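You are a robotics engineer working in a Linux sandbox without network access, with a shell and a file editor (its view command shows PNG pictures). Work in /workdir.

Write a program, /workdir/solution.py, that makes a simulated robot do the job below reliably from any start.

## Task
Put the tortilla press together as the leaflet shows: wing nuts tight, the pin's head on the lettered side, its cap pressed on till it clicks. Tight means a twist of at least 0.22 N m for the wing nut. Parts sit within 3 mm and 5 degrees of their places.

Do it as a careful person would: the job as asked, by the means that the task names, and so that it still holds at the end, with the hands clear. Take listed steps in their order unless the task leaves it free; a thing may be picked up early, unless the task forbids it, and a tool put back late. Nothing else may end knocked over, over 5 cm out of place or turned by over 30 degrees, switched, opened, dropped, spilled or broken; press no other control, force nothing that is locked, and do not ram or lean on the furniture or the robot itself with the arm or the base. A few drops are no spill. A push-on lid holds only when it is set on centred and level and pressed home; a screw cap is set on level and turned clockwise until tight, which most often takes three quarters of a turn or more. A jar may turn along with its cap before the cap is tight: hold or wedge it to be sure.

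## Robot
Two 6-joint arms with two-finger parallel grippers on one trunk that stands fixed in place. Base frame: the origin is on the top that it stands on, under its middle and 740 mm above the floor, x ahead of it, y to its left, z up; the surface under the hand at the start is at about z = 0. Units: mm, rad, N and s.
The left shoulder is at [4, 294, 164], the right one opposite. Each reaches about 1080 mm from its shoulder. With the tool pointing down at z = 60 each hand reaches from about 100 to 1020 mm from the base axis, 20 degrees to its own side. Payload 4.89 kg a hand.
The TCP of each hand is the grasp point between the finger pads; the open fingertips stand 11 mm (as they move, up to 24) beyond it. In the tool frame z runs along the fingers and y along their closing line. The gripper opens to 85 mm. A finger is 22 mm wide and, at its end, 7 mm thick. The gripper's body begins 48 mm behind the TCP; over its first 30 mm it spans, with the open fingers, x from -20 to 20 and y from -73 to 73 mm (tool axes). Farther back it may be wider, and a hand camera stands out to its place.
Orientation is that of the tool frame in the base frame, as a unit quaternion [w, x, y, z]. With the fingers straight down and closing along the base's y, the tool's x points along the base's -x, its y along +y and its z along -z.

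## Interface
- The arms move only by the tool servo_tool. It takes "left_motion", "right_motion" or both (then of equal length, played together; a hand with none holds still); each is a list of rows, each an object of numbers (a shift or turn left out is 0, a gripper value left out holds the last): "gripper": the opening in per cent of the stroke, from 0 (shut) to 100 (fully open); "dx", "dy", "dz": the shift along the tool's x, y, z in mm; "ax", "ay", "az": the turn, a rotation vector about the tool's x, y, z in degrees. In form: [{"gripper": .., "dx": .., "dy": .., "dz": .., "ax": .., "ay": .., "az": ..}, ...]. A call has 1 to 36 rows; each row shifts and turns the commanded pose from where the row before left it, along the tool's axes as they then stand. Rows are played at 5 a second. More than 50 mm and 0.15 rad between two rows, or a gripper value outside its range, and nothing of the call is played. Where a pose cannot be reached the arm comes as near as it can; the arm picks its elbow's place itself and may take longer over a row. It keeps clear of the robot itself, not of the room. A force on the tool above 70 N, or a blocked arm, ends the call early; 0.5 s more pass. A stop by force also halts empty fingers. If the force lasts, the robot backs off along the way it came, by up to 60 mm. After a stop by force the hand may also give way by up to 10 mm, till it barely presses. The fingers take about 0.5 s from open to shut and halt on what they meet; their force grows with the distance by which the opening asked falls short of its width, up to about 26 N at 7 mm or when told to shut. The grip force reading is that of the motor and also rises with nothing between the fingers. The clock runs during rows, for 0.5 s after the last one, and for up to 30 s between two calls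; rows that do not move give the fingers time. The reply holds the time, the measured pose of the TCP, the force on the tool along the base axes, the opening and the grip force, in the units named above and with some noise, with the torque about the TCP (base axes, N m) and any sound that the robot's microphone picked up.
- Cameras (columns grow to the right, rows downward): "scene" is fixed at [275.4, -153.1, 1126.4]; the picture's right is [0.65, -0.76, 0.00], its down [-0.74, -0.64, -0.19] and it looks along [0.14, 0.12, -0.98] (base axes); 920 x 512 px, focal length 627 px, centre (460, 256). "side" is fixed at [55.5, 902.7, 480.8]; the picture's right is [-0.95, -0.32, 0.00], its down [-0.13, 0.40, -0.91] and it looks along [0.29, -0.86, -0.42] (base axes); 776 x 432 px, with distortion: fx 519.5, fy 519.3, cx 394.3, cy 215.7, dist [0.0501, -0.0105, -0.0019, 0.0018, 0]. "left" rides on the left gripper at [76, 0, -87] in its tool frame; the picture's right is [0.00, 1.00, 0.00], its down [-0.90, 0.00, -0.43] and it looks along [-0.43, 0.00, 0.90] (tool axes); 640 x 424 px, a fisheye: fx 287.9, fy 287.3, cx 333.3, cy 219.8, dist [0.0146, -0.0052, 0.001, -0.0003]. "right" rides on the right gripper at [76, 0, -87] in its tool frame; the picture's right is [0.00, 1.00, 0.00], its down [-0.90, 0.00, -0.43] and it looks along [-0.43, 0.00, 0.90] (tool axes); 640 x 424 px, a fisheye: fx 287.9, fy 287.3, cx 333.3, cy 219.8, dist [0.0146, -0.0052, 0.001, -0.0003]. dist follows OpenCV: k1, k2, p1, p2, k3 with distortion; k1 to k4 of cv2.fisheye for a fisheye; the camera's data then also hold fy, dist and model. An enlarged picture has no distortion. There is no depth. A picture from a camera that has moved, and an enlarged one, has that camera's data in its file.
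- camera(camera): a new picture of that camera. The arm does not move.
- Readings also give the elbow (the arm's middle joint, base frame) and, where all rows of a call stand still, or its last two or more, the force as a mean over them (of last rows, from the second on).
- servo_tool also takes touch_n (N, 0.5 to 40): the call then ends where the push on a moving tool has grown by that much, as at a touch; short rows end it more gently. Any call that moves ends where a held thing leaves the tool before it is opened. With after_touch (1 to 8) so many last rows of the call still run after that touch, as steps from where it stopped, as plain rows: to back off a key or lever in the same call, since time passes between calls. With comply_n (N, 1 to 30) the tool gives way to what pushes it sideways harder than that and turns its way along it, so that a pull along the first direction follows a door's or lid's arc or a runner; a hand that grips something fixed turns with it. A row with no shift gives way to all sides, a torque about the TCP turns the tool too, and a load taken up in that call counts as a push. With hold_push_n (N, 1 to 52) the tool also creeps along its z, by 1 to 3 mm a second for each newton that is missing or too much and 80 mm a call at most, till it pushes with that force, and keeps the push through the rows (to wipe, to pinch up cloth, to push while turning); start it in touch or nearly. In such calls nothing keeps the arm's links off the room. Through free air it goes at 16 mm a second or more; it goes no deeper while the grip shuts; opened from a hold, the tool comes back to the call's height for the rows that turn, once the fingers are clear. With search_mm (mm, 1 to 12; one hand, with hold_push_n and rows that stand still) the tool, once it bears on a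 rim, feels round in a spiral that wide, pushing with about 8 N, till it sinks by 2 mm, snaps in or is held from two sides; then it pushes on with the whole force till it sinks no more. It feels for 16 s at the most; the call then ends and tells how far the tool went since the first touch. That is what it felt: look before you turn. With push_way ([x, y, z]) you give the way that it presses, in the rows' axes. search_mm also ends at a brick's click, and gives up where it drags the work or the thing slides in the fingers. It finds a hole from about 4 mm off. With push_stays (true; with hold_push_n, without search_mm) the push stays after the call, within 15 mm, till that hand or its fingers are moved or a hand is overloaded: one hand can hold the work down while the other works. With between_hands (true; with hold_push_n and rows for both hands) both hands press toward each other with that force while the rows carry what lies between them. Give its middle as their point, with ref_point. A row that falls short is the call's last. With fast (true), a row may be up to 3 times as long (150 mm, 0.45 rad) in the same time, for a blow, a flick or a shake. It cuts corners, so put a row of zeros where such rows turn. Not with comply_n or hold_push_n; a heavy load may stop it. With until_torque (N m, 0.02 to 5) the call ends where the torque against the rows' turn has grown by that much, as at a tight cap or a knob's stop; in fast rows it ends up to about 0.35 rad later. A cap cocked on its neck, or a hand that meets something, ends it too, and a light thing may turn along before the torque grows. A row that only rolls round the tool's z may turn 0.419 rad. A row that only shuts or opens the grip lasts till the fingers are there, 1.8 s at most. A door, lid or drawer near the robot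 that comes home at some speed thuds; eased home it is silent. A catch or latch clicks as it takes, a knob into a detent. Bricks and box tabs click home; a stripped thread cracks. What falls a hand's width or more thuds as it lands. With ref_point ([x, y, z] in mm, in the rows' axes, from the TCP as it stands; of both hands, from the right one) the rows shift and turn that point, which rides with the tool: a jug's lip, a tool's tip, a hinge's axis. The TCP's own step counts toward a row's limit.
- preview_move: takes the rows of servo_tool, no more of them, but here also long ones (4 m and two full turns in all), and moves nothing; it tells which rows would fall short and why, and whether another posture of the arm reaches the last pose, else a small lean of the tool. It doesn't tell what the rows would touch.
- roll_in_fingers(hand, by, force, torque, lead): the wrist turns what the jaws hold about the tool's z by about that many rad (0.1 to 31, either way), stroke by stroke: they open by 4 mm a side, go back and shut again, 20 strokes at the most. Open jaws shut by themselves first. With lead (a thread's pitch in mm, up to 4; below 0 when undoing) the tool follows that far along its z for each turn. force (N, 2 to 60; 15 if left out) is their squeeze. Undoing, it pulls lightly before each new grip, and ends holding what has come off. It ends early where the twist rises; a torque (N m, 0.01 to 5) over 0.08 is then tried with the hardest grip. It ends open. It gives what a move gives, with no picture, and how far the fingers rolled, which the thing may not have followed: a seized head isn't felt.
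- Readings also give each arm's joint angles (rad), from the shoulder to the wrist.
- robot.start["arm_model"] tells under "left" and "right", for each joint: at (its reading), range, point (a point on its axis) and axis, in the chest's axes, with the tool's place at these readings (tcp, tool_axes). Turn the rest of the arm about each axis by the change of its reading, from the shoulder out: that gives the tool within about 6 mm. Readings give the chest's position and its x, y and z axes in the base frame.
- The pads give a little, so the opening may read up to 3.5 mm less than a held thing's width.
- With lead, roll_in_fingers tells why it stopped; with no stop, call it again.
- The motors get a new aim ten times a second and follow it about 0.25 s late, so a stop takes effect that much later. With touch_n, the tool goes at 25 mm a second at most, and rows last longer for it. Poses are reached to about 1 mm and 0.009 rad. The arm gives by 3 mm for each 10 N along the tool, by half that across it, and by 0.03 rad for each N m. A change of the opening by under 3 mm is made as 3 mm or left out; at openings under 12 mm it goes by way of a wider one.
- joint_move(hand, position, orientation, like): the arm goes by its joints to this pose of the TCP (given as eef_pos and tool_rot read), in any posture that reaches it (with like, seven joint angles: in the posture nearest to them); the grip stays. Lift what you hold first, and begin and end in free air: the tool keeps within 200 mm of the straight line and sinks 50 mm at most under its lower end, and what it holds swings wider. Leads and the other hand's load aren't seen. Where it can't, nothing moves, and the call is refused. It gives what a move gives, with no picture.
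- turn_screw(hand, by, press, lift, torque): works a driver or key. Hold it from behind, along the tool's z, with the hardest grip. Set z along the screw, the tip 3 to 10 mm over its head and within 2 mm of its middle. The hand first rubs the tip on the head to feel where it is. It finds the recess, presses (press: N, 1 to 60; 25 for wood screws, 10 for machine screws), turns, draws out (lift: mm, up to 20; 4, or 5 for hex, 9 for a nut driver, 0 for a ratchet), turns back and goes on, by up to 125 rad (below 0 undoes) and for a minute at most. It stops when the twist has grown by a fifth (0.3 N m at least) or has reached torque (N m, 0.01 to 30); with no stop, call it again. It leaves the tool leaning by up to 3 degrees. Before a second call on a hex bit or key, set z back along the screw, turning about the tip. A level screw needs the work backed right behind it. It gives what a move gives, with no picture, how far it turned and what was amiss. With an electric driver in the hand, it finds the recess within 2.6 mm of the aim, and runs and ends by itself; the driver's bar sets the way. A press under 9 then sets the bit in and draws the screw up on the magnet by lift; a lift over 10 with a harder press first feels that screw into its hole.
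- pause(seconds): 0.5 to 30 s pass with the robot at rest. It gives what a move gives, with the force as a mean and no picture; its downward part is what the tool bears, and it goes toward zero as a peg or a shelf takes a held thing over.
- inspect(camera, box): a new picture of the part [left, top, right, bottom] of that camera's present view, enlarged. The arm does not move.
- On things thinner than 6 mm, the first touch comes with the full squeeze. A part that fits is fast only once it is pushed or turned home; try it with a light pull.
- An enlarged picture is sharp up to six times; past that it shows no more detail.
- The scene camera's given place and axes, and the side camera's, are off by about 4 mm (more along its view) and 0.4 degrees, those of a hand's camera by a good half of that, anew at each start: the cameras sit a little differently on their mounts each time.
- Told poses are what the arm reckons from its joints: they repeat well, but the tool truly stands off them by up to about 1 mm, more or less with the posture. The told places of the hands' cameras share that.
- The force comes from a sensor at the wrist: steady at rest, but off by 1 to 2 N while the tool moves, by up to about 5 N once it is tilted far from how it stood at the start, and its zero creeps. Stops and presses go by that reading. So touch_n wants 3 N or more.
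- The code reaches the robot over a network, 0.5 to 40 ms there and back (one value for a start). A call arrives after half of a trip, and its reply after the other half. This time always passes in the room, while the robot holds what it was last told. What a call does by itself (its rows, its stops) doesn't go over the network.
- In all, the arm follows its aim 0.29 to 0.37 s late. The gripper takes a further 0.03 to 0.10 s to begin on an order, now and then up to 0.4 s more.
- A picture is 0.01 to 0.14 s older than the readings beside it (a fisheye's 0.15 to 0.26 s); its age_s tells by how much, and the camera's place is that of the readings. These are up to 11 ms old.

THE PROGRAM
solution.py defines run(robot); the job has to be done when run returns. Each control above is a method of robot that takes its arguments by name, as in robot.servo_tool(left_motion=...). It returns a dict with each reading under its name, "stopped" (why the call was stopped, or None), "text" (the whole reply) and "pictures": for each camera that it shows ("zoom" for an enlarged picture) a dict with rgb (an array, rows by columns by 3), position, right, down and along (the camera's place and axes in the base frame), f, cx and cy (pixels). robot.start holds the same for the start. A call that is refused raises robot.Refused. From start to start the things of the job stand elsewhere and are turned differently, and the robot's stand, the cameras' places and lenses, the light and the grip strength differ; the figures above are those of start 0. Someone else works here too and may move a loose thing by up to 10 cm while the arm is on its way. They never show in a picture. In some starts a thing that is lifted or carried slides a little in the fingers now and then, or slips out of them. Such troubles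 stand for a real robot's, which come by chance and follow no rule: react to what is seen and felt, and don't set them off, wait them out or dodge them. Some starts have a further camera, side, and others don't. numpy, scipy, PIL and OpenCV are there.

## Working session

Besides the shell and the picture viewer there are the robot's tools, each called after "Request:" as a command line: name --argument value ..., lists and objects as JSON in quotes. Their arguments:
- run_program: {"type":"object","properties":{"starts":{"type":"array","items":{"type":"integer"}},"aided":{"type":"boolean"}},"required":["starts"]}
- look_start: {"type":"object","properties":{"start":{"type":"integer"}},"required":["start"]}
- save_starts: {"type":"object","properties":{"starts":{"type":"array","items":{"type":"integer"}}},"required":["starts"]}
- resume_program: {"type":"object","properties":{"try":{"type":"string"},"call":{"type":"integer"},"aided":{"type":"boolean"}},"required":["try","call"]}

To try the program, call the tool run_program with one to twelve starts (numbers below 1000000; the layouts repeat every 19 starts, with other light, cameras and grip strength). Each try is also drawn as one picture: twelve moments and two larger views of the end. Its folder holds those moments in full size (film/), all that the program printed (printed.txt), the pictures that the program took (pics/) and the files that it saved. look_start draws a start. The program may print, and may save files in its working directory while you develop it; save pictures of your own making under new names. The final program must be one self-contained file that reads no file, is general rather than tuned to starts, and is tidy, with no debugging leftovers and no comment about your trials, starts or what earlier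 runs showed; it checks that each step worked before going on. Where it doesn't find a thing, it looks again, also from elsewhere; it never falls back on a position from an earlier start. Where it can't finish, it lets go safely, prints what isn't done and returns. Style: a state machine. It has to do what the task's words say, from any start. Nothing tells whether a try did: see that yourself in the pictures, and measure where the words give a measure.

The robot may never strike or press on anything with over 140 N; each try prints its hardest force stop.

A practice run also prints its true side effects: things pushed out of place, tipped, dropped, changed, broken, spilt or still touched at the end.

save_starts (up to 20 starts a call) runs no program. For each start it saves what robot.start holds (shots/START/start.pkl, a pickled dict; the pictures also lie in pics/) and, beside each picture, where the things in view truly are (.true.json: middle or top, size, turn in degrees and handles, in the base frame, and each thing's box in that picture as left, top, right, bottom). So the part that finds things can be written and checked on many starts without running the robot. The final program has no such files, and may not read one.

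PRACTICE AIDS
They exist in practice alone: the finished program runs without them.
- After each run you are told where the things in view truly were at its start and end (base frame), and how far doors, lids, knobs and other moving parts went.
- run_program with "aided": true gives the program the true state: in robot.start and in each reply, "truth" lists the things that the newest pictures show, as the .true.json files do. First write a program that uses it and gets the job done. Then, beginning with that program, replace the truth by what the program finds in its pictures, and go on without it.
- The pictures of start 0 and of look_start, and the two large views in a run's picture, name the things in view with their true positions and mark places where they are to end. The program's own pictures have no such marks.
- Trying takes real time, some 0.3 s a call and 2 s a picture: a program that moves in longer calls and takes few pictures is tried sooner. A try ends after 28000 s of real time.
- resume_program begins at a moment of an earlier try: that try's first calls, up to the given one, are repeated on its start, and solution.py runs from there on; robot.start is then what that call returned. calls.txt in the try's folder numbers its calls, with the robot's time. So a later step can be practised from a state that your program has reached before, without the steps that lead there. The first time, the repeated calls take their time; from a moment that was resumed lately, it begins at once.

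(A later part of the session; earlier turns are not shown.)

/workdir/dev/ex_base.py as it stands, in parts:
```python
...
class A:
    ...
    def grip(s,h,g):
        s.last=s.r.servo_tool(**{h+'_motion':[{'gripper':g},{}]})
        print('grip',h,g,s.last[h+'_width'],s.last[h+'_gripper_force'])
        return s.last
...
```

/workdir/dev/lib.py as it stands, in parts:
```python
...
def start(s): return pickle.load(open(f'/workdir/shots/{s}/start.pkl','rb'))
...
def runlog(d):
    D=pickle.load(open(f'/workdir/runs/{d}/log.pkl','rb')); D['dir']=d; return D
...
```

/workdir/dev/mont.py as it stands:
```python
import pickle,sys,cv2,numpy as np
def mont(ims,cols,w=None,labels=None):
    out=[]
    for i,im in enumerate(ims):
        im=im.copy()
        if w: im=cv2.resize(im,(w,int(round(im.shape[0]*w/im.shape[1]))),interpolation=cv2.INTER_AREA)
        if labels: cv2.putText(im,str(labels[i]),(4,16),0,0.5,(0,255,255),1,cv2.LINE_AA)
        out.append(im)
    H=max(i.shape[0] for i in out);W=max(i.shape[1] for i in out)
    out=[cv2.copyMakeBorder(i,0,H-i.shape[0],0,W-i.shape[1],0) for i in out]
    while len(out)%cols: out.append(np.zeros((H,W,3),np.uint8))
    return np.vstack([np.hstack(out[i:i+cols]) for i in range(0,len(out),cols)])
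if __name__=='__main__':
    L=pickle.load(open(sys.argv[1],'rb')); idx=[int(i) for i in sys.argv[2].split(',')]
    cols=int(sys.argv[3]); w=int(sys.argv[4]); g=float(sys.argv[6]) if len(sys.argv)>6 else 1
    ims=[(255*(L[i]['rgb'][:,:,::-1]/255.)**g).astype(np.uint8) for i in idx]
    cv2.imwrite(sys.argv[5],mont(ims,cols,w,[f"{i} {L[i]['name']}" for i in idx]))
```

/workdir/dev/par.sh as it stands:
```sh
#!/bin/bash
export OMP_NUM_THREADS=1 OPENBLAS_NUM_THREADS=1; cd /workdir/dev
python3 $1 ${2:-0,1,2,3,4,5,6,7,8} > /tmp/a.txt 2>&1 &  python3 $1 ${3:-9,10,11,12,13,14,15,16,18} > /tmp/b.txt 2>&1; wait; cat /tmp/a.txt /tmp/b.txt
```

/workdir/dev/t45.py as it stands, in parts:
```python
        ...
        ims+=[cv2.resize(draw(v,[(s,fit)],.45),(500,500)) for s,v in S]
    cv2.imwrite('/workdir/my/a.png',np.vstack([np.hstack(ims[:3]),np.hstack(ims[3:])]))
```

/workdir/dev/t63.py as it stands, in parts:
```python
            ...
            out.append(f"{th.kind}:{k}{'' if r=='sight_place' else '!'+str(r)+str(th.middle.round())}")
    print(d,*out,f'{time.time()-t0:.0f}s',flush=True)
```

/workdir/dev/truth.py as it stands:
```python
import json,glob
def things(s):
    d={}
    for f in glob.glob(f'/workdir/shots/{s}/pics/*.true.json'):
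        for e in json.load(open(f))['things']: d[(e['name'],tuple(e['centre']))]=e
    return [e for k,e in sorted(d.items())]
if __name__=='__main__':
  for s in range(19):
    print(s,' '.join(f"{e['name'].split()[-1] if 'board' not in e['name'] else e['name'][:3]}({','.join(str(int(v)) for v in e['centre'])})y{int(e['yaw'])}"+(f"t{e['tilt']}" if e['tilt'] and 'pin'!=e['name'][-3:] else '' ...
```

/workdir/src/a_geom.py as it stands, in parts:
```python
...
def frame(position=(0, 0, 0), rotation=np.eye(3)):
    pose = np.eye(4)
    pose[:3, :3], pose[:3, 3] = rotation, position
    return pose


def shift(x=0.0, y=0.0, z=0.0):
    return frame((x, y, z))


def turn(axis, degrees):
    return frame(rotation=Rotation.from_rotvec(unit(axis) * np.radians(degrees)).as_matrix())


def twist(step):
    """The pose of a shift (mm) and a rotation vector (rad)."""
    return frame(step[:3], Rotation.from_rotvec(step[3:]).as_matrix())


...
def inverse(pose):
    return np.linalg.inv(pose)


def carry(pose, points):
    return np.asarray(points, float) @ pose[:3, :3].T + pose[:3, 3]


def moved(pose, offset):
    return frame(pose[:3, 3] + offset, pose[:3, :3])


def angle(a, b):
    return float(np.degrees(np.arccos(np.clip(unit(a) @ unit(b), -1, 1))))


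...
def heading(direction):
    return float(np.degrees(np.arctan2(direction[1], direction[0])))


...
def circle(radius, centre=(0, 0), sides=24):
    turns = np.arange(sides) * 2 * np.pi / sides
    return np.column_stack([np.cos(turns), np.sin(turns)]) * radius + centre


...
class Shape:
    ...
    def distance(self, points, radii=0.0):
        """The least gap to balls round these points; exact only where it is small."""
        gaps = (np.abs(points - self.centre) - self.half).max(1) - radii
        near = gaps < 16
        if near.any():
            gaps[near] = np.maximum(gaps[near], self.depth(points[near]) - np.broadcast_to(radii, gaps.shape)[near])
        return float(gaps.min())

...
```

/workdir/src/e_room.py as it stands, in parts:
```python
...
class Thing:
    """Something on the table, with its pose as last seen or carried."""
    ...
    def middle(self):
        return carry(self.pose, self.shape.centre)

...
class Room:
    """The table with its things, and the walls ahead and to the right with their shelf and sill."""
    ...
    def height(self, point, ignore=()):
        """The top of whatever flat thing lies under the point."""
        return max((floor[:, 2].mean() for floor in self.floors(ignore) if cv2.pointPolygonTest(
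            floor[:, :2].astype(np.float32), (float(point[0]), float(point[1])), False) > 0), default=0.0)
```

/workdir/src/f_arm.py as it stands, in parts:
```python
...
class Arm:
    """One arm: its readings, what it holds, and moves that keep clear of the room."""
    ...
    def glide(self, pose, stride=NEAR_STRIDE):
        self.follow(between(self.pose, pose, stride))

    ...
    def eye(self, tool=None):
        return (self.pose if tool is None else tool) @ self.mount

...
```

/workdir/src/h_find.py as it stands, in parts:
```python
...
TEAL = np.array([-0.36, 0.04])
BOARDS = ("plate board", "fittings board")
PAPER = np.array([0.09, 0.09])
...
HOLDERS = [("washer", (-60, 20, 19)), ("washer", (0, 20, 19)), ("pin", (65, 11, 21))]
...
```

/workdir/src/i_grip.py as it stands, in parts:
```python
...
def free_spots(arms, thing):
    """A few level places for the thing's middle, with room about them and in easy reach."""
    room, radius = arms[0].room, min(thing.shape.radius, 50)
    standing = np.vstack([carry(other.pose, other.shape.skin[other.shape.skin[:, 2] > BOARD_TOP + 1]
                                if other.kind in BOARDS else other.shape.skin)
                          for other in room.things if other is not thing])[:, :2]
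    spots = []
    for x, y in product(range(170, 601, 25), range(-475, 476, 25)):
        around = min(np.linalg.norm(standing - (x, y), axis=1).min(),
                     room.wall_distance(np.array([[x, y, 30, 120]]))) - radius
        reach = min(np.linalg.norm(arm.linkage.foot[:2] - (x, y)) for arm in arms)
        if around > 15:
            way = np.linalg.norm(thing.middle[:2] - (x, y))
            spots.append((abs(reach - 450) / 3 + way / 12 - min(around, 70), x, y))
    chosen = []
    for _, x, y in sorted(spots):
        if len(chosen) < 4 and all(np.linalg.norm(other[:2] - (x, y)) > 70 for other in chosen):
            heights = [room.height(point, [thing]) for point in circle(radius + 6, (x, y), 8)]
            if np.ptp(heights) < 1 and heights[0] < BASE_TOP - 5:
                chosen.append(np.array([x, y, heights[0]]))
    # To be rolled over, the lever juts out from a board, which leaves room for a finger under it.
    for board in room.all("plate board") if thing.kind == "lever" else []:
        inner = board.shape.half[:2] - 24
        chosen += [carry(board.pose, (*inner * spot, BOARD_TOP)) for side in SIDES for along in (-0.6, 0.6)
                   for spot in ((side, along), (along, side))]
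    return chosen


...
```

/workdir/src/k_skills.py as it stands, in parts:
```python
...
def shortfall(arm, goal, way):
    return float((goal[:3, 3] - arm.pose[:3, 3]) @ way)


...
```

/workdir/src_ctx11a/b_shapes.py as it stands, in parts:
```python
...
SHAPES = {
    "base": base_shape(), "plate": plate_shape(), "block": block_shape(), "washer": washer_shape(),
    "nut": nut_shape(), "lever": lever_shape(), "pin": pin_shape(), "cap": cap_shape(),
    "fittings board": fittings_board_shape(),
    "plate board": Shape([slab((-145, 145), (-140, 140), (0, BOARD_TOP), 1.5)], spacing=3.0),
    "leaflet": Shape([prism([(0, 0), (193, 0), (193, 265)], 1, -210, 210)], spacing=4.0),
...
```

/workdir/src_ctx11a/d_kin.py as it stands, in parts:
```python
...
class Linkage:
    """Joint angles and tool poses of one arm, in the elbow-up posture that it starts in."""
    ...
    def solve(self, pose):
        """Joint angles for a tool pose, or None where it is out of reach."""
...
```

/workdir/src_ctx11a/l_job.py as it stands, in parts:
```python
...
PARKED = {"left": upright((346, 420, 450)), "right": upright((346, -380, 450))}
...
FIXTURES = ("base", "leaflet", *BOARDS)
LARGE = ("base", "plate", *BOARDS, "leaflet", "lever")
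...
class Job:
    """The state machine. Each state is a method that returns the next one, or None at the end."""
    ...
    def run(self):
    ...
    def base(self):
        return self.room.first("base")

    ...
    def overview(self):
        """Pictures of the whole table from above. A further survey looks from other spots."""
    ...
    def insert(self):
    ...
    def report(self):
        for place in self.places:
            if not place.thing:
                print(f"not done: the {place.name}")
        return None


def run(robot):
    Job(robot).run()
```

```bash
cd /workdir/dev && cat fake.py; head -12 lib.py; python3 - <<'EOF'
from lib import *
for s in range(56,75):
    d=('049' if s<63 else '050')+f'_start{s}'
    snap=[e['snap'] for e in runlog(d)['log'] if e['what']=='snap'][0]
    f,r=snap['walls']; o=np.array([f-748,r+588])
    print(s%19,snap['walls'],[(k[:7],(carry(p,SHAPES[k].centre)[:2]-o).round().tolist(),round(heading(p[:3,0]))) for k,p,e in snap['things'] if k in LARGE])
EOF
```

```text
# kinematic stand-in for the robot: perfect motion, blank pictures
from lib import *
import lib
class Fake:
    class Refused(Exception): pass
    def __init__(s,n):
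        s.start=start(n); s.start['truth']=things(n); s.st={k:v for k,v in s.start.items() if k!='pictures'}; s.t=0; s.L={}; s.P={}; s.trace=[]
        for h in('left','right'):
            s.L[h]=Linkage(s.start['arm_model'][h],np.array(s.start['chest position']))
            w,x,y,z=s.start[h+'_tool_rot']; s.P[h]=frame(s.start[h+'_eef_pos'],Rotation.from_quat([x,y,z,w]).as_matrix())
    def servo_tool(s,left_motion=None,right_motion=None,**kw):
        for h,rows in(('left',left_motion),('right',right_motion)):
            if not rows: continue
            assert len(rows)<=36
            for r in rows:
                v=np.array([r.get(k,0) for k in('dx','dy','dz','ax','ay','az')],float); v[3:]=np.radians(v[3:])
                assert np.linalg.norm(v[:3])<=50 and (np.linalg.norm(v[3:])<=.15 or (not v[:5].any() and abs(v[5])<=.419)) or abs(v[5])<=.419 and not v[3:5].any(),v
                s.P[h]=s.P[h]@twist(v)
                if 'gripper' in r: s.st[h+'_width']=r['gripper']*.85
            s.t+=.2*len(rows)+.5
            q=s.L[h].solve(s.P[h]); assert q is not None,(h,s.P[h])
            x,y,z,w=Rotation.from_matrix(s.P[h][:3,:3]).as_quat()
            s.st.update({h+'_eef_pos':s.P[h][:3,3].tolist(),h+'_tool_rot':[w,x,y,z],h+'_joint angles':np.insert(q,2,0).tolist()})
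        return dict(s.st,t=s.t,stopped=None,text='')
    def preview_move(s,**kw): return dict(text='')
    def inspect(s,camera,box):
        c=s.P[camera]@CAMERA_MOUNT
        return dict(pictures={'zoom':dict(rgb=np.zeros((64,64,3),np.uint8),position=c[:3,3],right=c[:3,0],down=c[:3,1],along=c[:3,2],f=100,cx=32,cy=32)})
    def camera(s,camera):
        p=s.inspect(camera,None)['pictures']['zoom']; return dict(pictures={camera:dict(s.start['pictures'][camera],**{k:p[k] for k in('position','right','down','along')})})
def load(*tails):
    g={}
    exec(compile(''.join(open(f).read() for f in sorted(glob.glob('/workdir/src/*.py'))+['/workdir/dev/harness.py']+list(tails)),'sol','exec'),g)
    return g
if __name__=='__main__':
    os.chdir('/tmp'); g=load('/workdir/dev/'+sys.argv[1])
    for n in sys.argv[2].split(','):
        t=time.time(); f=Fake(int(n)); g['run'](f); print('start',n,'sim',round(f.t),'cpu',round(time.time()-t,1))
import glob,pickle,json,sys,os,time
sys.path.insert(0,'/workdir/dev')
exec(compile(''.join(open(f).read() for f in sorted(glob.glob('/workdir/src/*.py'))),'all','exec'))
from mont import mont
def start(s): return pickle.load(open(f'/workdir/shots/{s}/start.pkl','rb'))
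def campose(p):
    R=np.column_stack([p['right'],p['down'],p['along']]); u,_,v=np.linalg.svd(R); return frame(p['position'],u@v)
def draw(view,items,g=.7):
    im=np.ascontiguousarray((255*(view.rgb[:,:,::-1]/255.)**g).astype(np.uint8))
    for it in items:
        shape,pose=it[:2]; thing=it[2] if len(it)>2 else None
        for u in view.outline(shape,pose,thing)[1]: cv2.circle(im,tuple(int(v) for v in u*16),14,(0,255,0),-1,cv2.LINE_AA,4)
18 (744.0, -588.0) [('base', [401.0, 58.0], -89), ('plate', [434.0, 412.0], -6), ('plate b', [404.0, 388.0], -92), ('fitting', [382.0, -241.0], -90), ('leaflet', [634.0, 55.0], -2), ('lever', [220.0, 162.0], -92)]
0 (748.0, -584.0) [('base', [387.0, 54.0], -91), ('plate', [399.0, 356.0], -93), ('plate b', [388.0, 372.0], -89), ('fitting', [365.0, -248.0], -86), ('leaflet', [633.0, 49.0], 1), ('lever', [249.0, 332.0], -89)]
1 (744.0, -588.0) [('base', [352.0, 34.0], 175), ('plate', [432.0, 417.0], -89), ('plate b', [390.0, 417.0], -89), ('fitting', [379.0, -240.0], -90), ('leaflet', [635.0, 89.0], 0), ('lever', [262.0, 353.0], 103)]
2 (744.0, -588.0) [('base', [374.0, 69.0], -95), ('plate', [434.0, 395.0], -89), ('plate b', [393.0, 394.0], -89), ('fitting', [370.0, -246.0], -86), ('leaflet', [637.0, 73.0], 1), ('lever', [218.0, 462.0], -114)]
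3 (748.0, -684.0) [('base', [399.0, 66.0], -90), ('plate', [418.0, 403.0], -89), ('plate b', [377.0, 402.0], 91), ('fitting', [344.0, -248.0], -89), ('leaflet', [621.0, 70.0], 1), ('lever', [252.0, 478.0], 81)]
4 (692.0, -588.0) [('base', [376.0, 63.0], -90), ('plate', [440.0, 379.0], -91), ('plate b', [400.0, 380.0], 89), ('fitting', [381.0, -241.0], -90), ('leaflet', [628.0, 50.0], -2), ('lever', [290.0, 382.0], -91)]
5 (748.0, -588.0) [('base', [364.0, 62.0], -90), ('plate', [427.0, 376.0], -89), ('plate b', [386.0, 376.0], 91), ('fitting', [377.0, -250.0], -86), ('leaflet', [629.0, 53.0], 0), ('lever', [276.0, 374.0], 91)]
6 (700.0, -636.0) [('base', [394.0, 44.0], -85), ('plate', [426.0, 386.0], -90), ('plate b', [386.0, 386.0], -90), ('fitting', [381.0, -249.0], -90), ('leaflet', [621.0, 59.0], -1), ('lever', [276.0, 387.0], -90)]
7 (748.0, -588.0) [('base', [390.0, 63.0], 89), ('plate', [446.0, 404.0], 16), ('plate b', [388.0, 376.0], 90), ('fitting', [382.0, -249.0], -90), ('leaflet', [627.0, 51.0], 0), ('lever', [279.0, 376.0], -90)]
8 (696.0, -684.0) [('base', [398.0, 49.0], -89), ('plate', [410.0, 405.0], -96), ('plate b', [389.0, 372.0], -90), ('fitting', [379.0, -245.0], -90), ('leaflet', [626.0, 45.0], 0), ('lever', [254.0, 201.0], 90)]
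9 (700.0, -688.0) [('base', [369.0, 44.0], -85), ('plate', [438.0, 417.0], 58), ('plate b', [387.0, 376.0], -90), ('fitting', [378.0, -241.0], -90), ('leaflet', [625.0, 49.0], 0), ('lever', [220.0, 358.0], -113)]
10 (748.0, -588.0) [('base', [367.0, 62.0], -89), ('plate', [430.0, 432.0], 98), ('plate b', [383.0, 382.0], -90), ('fitting', [379.0, -241.0], -90), ('leaflet', [623.0, 57.0], 0), ('lever', [273.0, 381.0], -90)]
11 (748.0, -588.0) [('base', [379.0, 41.0], -92), ('plate', [434.0, 379.0], -90), ('plate b', [393.0, 379.0], -90), ('fitting', [379.0, -241.0], -90), ('leaflet', [632.0, 20.0], 0), ('lever', [283.0, 378.0], -90)]
12 (700.0, -636.0) [('base', [362.0, 52.0], -94), ('plate', [415.0, 387.0], -89), ('plate b', [375.0, 386.0], -89), ('fitting', [378.0, -242.0], -90), ('leaflet', [617.0, 53.0], 1), ('lever', [268.0, 470.0], -79)]
13 (748.0, -588.0) [('base', [371.0, 51.0], -94), ('plate', [429.0, 388.0], -91), ('plate b', [388.0, 389.0], 89), ('fitting', [365.0, -242.0], -88), ('leaflet', [621.0, 58.0], -1), ('lever', [280.0, 392.0], -91)]
14 (744.0, -584.0) [('base', [388.0, 58.0], -84), ('plate', [428.0, 391.0], -91), ('plate b', [387.0, 391.0], -91), ('fitting', [382.0, -243.0], -90), ('leaflet', [621.0, 62.0], -1), ('lever', [223.0, 282.0], -100)]
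15 (696.0, -632.0) [('base', [396.0, 41.0], -88), ('plate', [431.0, 398.0], -89), ('plate b', [391.0, 396.0], -89), ('fitting', [372.0, -249.0], -88), ('leaflet', [634.0, 65.0], 1), ('lever', [263.0, 461.0], -81)]
16 (748.0, -584.0) [('base', [380.0, 46.0], -90), ('plate', [430.0, 372.0], -90), ('plate b', [390.0, 372.0], 90), ('fitting', [379.0, -244.0], -90), ('leaflet', [627.0, -47.0], -1), ('lever', [231.0, 214.0], -89)]
17 (744.0, -584.0) [('base', [400.0, 48.0], -88), ('plate', [423.0, 377.0], -89), ('plate b', [382.0, 376.0], -89), ('fitting', [382.0, -244.0], -90), ('leaflet', [624.0, 44.0], 0), ('lever', [272.0, 374.0], -89)]
```

```bash
cd /workdir/dev && cat > kin.py <<'EOF'
# whole job on random layouts with a kinematic stand-in: finds dead ends of the planner
import lib
from lib import *
cv2.setNumThreads(1)
def layout(seed):
    R=np.random.default_rng(seed); s=int(R.integers(56,75)); d=('049' if s<63 else '050')+f'_start{s}'
    D=runlog(d); snap=[e['snap'] for e in D['log'] if e['what']=='snap'][0]
    o=np.array([R.choice([0,0,-50]),R.choice([0,0,-50,-100]),0.]); T=[]; room=Room(); room.front,room.right=748+o[0],-588+o[1]
    def free(t,gapmm,skip=()):
        pts=carry(t.pose,t.shape.skin)
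        if pts[:,0].max()>room.front+(40 if t.kind=='leaflet' else -5): return False
        if min(np.linalg.norm(pts[:,:2]-c,axis=1).min() for c in((4,294),(4,-294),(0,0)))<105: return False
        for u in T:
            if u in skip: continue
            lifted=pts+(1.5*Z if u.kind in BOARDS else 0)
            if u.shape.distance(carry(inverse(u.pose),lifted))<(0.2 if u.kind in BOARDS and t.kind not in FIXTURES else gapmm): return False
            if u.kind not in BOARDS and t.shape.distance(carry(inverse(t.pose)@u.pose,u.shape.skin))<gapmm: return False
        return True
    def put(kind,f,gapmm=4,tries=400):
        for k in range(tries):
            p=f(k)
            if p is None: continue
            t=Thing(kind,p)
            if free(t,gapmm): T.append(t); room.things=T; return t
        raise ValueError(kind)
    U=lambda a:R.uniform(-a,a)
    yaw=R.choice([-90,-90,-90,0,90,180,0,180]) if not os.environ.get('ANY') else R.uniform(-180,180)
    put('leaflet',lambda k:moved(shift(525+U(7),58+U(20))@turn(Z,U(2)),o))
    put('base',lambda k:moved(shift(378+U(20+k/5),52+U(15+k/5))@turn(Z,yaw+U(5)),o),8)
    pb=put('plate board',lambda k:moved(shift(388+U(12),388+U(15+k/5))@turn(Z,-90+U(2)),o),8)
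    fb=put('fittings board',lambda k:moved(shift(376+U(10),-243+U(6+k/5))@turn(Z,-89+U(3)),o),8)
    py=-90 if R.random()<.6 else R.uniform(-180,180)
    put('plate',lambda k:frame(pb.middle*(1,1,0)+(40+U(15),10+U(25),10))@turn(Z,py+U(4))@shift(*-SHAPES['plate'].centre*(1,1,0)))
    def rest(kind,x,y,lie,yaw):
        sh=SHAPES[kind]; p=turn(Z,yaw)@lie@shift(*-sh.centre); p=moved(p,np.array([x,y,0])+o); c=carry(p,sh.corners)
        low=c[c[:,2]<c[:,2].min()+2]; hs=[room.height(q) for q in low[::max(1,len(low)//8)]]; h=room.height(carry(p,sh.centre))
        if h>11 or (np.ptp(hs)>1 and kind!='lever'): return None
        return moved(p,(h-c[:,2].min())*Z)
    ly=R.choice([-90,-90,-90,90]); 
    put('lever',lambda k:rest('lever',R.uniform(205,285),R.choice([378,R.uniform(150,480)]),frame(),ly+U(R.choice([2,25]))))
    for kind,h in HOLDERS:
        p=fb.pose@shift(*h); T.append(Thing(kind,p if kind=='washer' else p@turn(X,-90)@shift(z=-45.5)))
    for kind,lies in(('block',[0,0,0,0,90,-90]),)*2+(('nut',[0,0,0,0,114]),)*2+(('cap',[0,0,0,90]),):
        roll=R.choice(lies); put(kind,lambda k:rest(kind,R.uniform(180,555),R.uniform(-410,20),turn(X,roll),U(180)),6)
    return D,snap,room,yaw
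class Bot:
    class Refused(Exception): pass
    def __init__(s,D,snap):
        s.start={**D['start'],**snap['start']}; s.st={k:v for k,v in s.start.items() if k!='pictures'}; s.t=0; s.L={}; s.P={}; s.stop=0
        for h in('left','right'):
            s.L[h]=Linkage(s.start['arm_model'][h],np.array(s.start['chest position'])); s.P[h]=PARKED[h]; s.set(h); s.start.update(s.st)
    def set(s,h):
        q=s.L[h].solve(s.P[h]); assert q is not None,(h,s.P[h])
        x,y,z,w=Rotation.from_matrix(s.P[h][:3,:3]).as_quat()
        s.st.update({h+'_eef_pos':s.P[h][:3,3].tolist(),h+'_tool_rot':[w,x,y,z],h+'_joint angles':np.insert(q,2,0).tolist()})
    def servo_tool(s,left_motion=None,right_motion=None,**kw):
        for h,rows in(('left',left_motion),('right',right_motion)):
            if not rows: continue
            for r in rows:
                v=np.array([r.get(k,0) for k in('dx','dy','dz','ax','ay','az')],float); v[3:]=np.radians(v[3:]); s.P[h]=s.P[h]@twist(v)
                if 'gripper' in r: s.st[h+'_width']=max(r['gripper']*.85,s.stop)
            s.t+=.2*len(rows)+.5; s.set(h)
        return dict(s.st,t=s.t,stopped=None,text='')
class V:
    def __init__(s,p): s.pose=p
Arm.picture=lambda s,box:V(s.eye())
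lib.best_fit=lambda thing,starts,*a:(.95,starts[0]); lib.best_lie=lib.best_lever_lie=lambda thing,v:(.95,thing.pose)
lib.refine=lambda sights,pose,*a,**k:pose; lib.locate_base=lambda base,*a:base.pose; lib.measure_hold=lambda *a:None
def lower(arm,goal,way,force=5,beyond=0): arm.glide(moved(arm.pose,way*shortfall(arm,goal,way))); return 0.
lib.lower=lower; lib.start_thread=lambda arm:True; lib.press_together=lambda *a:True
def screw_down(arm,seat): arm.load=None; arm.glide(moved(arm.pose,3*Z)); return True
lib.screw_down=screw_down
_take=take
def take2(arm,thing,grip,stance):
    arm.robot.stop=grip.width
    try: _take(arm,thing,grip,stance)
    finally: arm.robot.stop=0
    arm.hold=inverse(grip.tool)
lib.take=take2
_sd=set_down
def set_down2(arm,stance):
    th=arm.load; _sd(arm,stance); pose=stance.part
    if th.kind in('block','nut','washer','lever') and .8<abs(pose[2,2])<.999:
        mid=carry(pose,th.shape.centre); up=pose[:3,2]*np.sign(pose[2,2]); Q=turn(np.cross(up,Z),angle(up,Z))@frame(rotation=pose[:3,:3])@shift(*-th.shape.centre)
        pose=moved(Q,(*mid[:2],arm.room.height(mid,[th])-carry(Q,th.shape.corners)[:,2].min()))
    th.pose=pose; arm.robot.out.append('s:'+th.kind[:2])
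lib.set_down=set_down2
def build(seed):
    D,snap,room,yaw=layout(seed); bot=Bot(D,snap); bot.out=[]; job=Job(bot); job.room.things+=room.things; job.room.front,job.room.right=room.front,room.right
    job.ready=True
    def survey():
        job.overview(); job.ruled_out.clear(); return job.choose
    job.survey=survey; job.get_ready=lambda:job.choose
    lib.print=lambda s:bot.out.append(f'[{job.place and job.place.name[:8]}: {s[-44:]}]')
    return job,bot
if __name__=='__main__':
    lib.MOST_SETBACKS=4
    for seed in range(*map(int,sys.argv[1].split(','))):
        try: job,bot=build(seed)
        except ValueError as e: print(seed,'no layout',e); continue
        t0=time.time(); b=job.base
        try: job.run()
        except Exception as e: import traceback; bot.out.append(traceback.format_exc()[-500:])
        print(seed,'OK ' if len(job.placed)==11-1 else 'BAD',b.pose[:2,3].round(),round(heading(b.pose[:3,0])),(job.room.front,job.room.right) if len(job.placed)<10 else '',*[o for o in bot.out if 'not done' not in o],f'{time.time()-t0:.0f}s',flush=True)
EOF
timeout 560 ./par.sh kin.py 0,8 100,108; cat /tmp/a.txt /tmp/b.txt | tail -0
```

```text
0 OK  [395.   5.] -88  s:bl s:ca 40s
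1 OK  [353. -49.] 177  s:nu s:nu 42s
2 BAD [387.  43.] -94 (np.float64(748.0), np.float64(-588.0)) s:bl s:nu [lever: setback: no way to take the lever] [lever: setback: no way to take the lever] [lever: setback: no way to take the lever] [lever: setback: no way to take the lever] 42s
3 BAD [375.  51.] -93 (np.float64(748.0), np.float64(-588.0)) s:ca [wing nut: setback: no way to take the nut] [wing nut: setback: no way to take the nut] [wing nut: setback: no way to take the nut] [wing nut: setback: no way to take the nut] 77s
4 OK  [323. -39.] 87  s:bl s:nu s:nu s:pi 43s
5 BAD [310.  67.] 2 (np.float64(698.0), np.float64(-588.0)) s:bl s:bl s:nu s:nu [lever: setback: no way to take the lever] [lever: setback: no way to take the lever] [lever: setback: no way to take the lever] [lever: setback: no way to take the lever] 79s
6 OK  [383.   7.] -92  s:bl s:nu 32s
7 BAD [369.  -6.] 179 (np.float64(748.0), np.float64(-638.0)) s:nu [lever: setback: no way to take the lever] [lever: setback: no way to take the lever] [lever: setback: no way to take the lever] [lever: setback: no way to take the lever] 40s
100 OK  [332.  61.] 94  s:bl s:bl s:nu 42s
101 BAD [345.  13.] -91 (np.float64(698.0), np.float64(-638.0)) s:bl s:pi [pin cap: setback: no way to take the cap] [pin cap: setback: no way to take the cap] [pin cap: setback: no way to take the cap] [pin cap: setback: no way to take the cap] 181s
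102 BAD [377.  14.] 91 (np.float64(748.0), np.float64(-638.0)) s:bl s:bl s:ca [wing nut: setback: no way to take the nut] [wing nut: setback: no way to take the nut] [wing nut: setback: no way to take the nut] [wing nut: setback: no way to take the nut] 84s
103 OK  [362.  46.] -88  s:nu 34s
104 OK  [309.  67.] -180  s:bl s:nu 29s
105 OK  [354. -38.] -176  s:bl s:bl s:bl 26s
106 OK  [314.  47.] -93  s:bl s:nu 45s
107 OK  [363. -63.] -2  s:bl s:nu 41s
```

```bash
cd /workdir/dev && cat > kplot.py <<'EOF'
from kin import *
def plot(job,title=''):
    im=np.full((400,640,3),255,np.uint8); P=lambda p:np.column_stack([320-p[:,1]*.5,390-p[:,0]*.5])
    col=dict(base=(60,60,160),plate=(120,180,220),lever=(0,140,255),block=(30,30,200),nut=(200,0,0),washer=(90,90,90),pin=(0,0,0),cap=(200,0,200),leaflet=(220,220,220))
    for t in sorted(job.room.things,key=lambda t:(t.kind not in FIXTURES,t.middle[2])):
        for s in t.shape.solids:
            h=cv2.convexHull((P(carry(t.pose,s.corners))*16).astype(np.int32)); cv2.fillConvexPoly(im,h,col.get(t.kind,(190,200,120)),cv2.LINE_AA,4); cv2.polylines(im,[h],True,(0,0,0),1,cv2.LINE_AA,4)
    for c in((4,294),(4,-294),(0,0)): cv2.circle(im,P(np.array([c]))[0].astype(int),36,(0,0,0),1)
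    cv2.line(im,(int(320-job.room.right*.5),0),(int(320-job.room.right*.5),400),(0,0,0)); cv2.putText(im,title,(5,20),0,.6,(0,0,0),2)
    return im
if __name__=='__main__':
    ims=[plot(build(int(s))[0],s) for s in sys.argv[1].split(',')]
    ims+=[ims[0]*0]*(len(ims)%2)
    cv2.imwrite('/workdir/my/a.png',np.vstack([np.hstack(ims[i:i+2]) for i in range(0,len(ims),2)]))
EOF
python3 kplot.py 2,3,5,7,101,102
```

```text
(no output)
```

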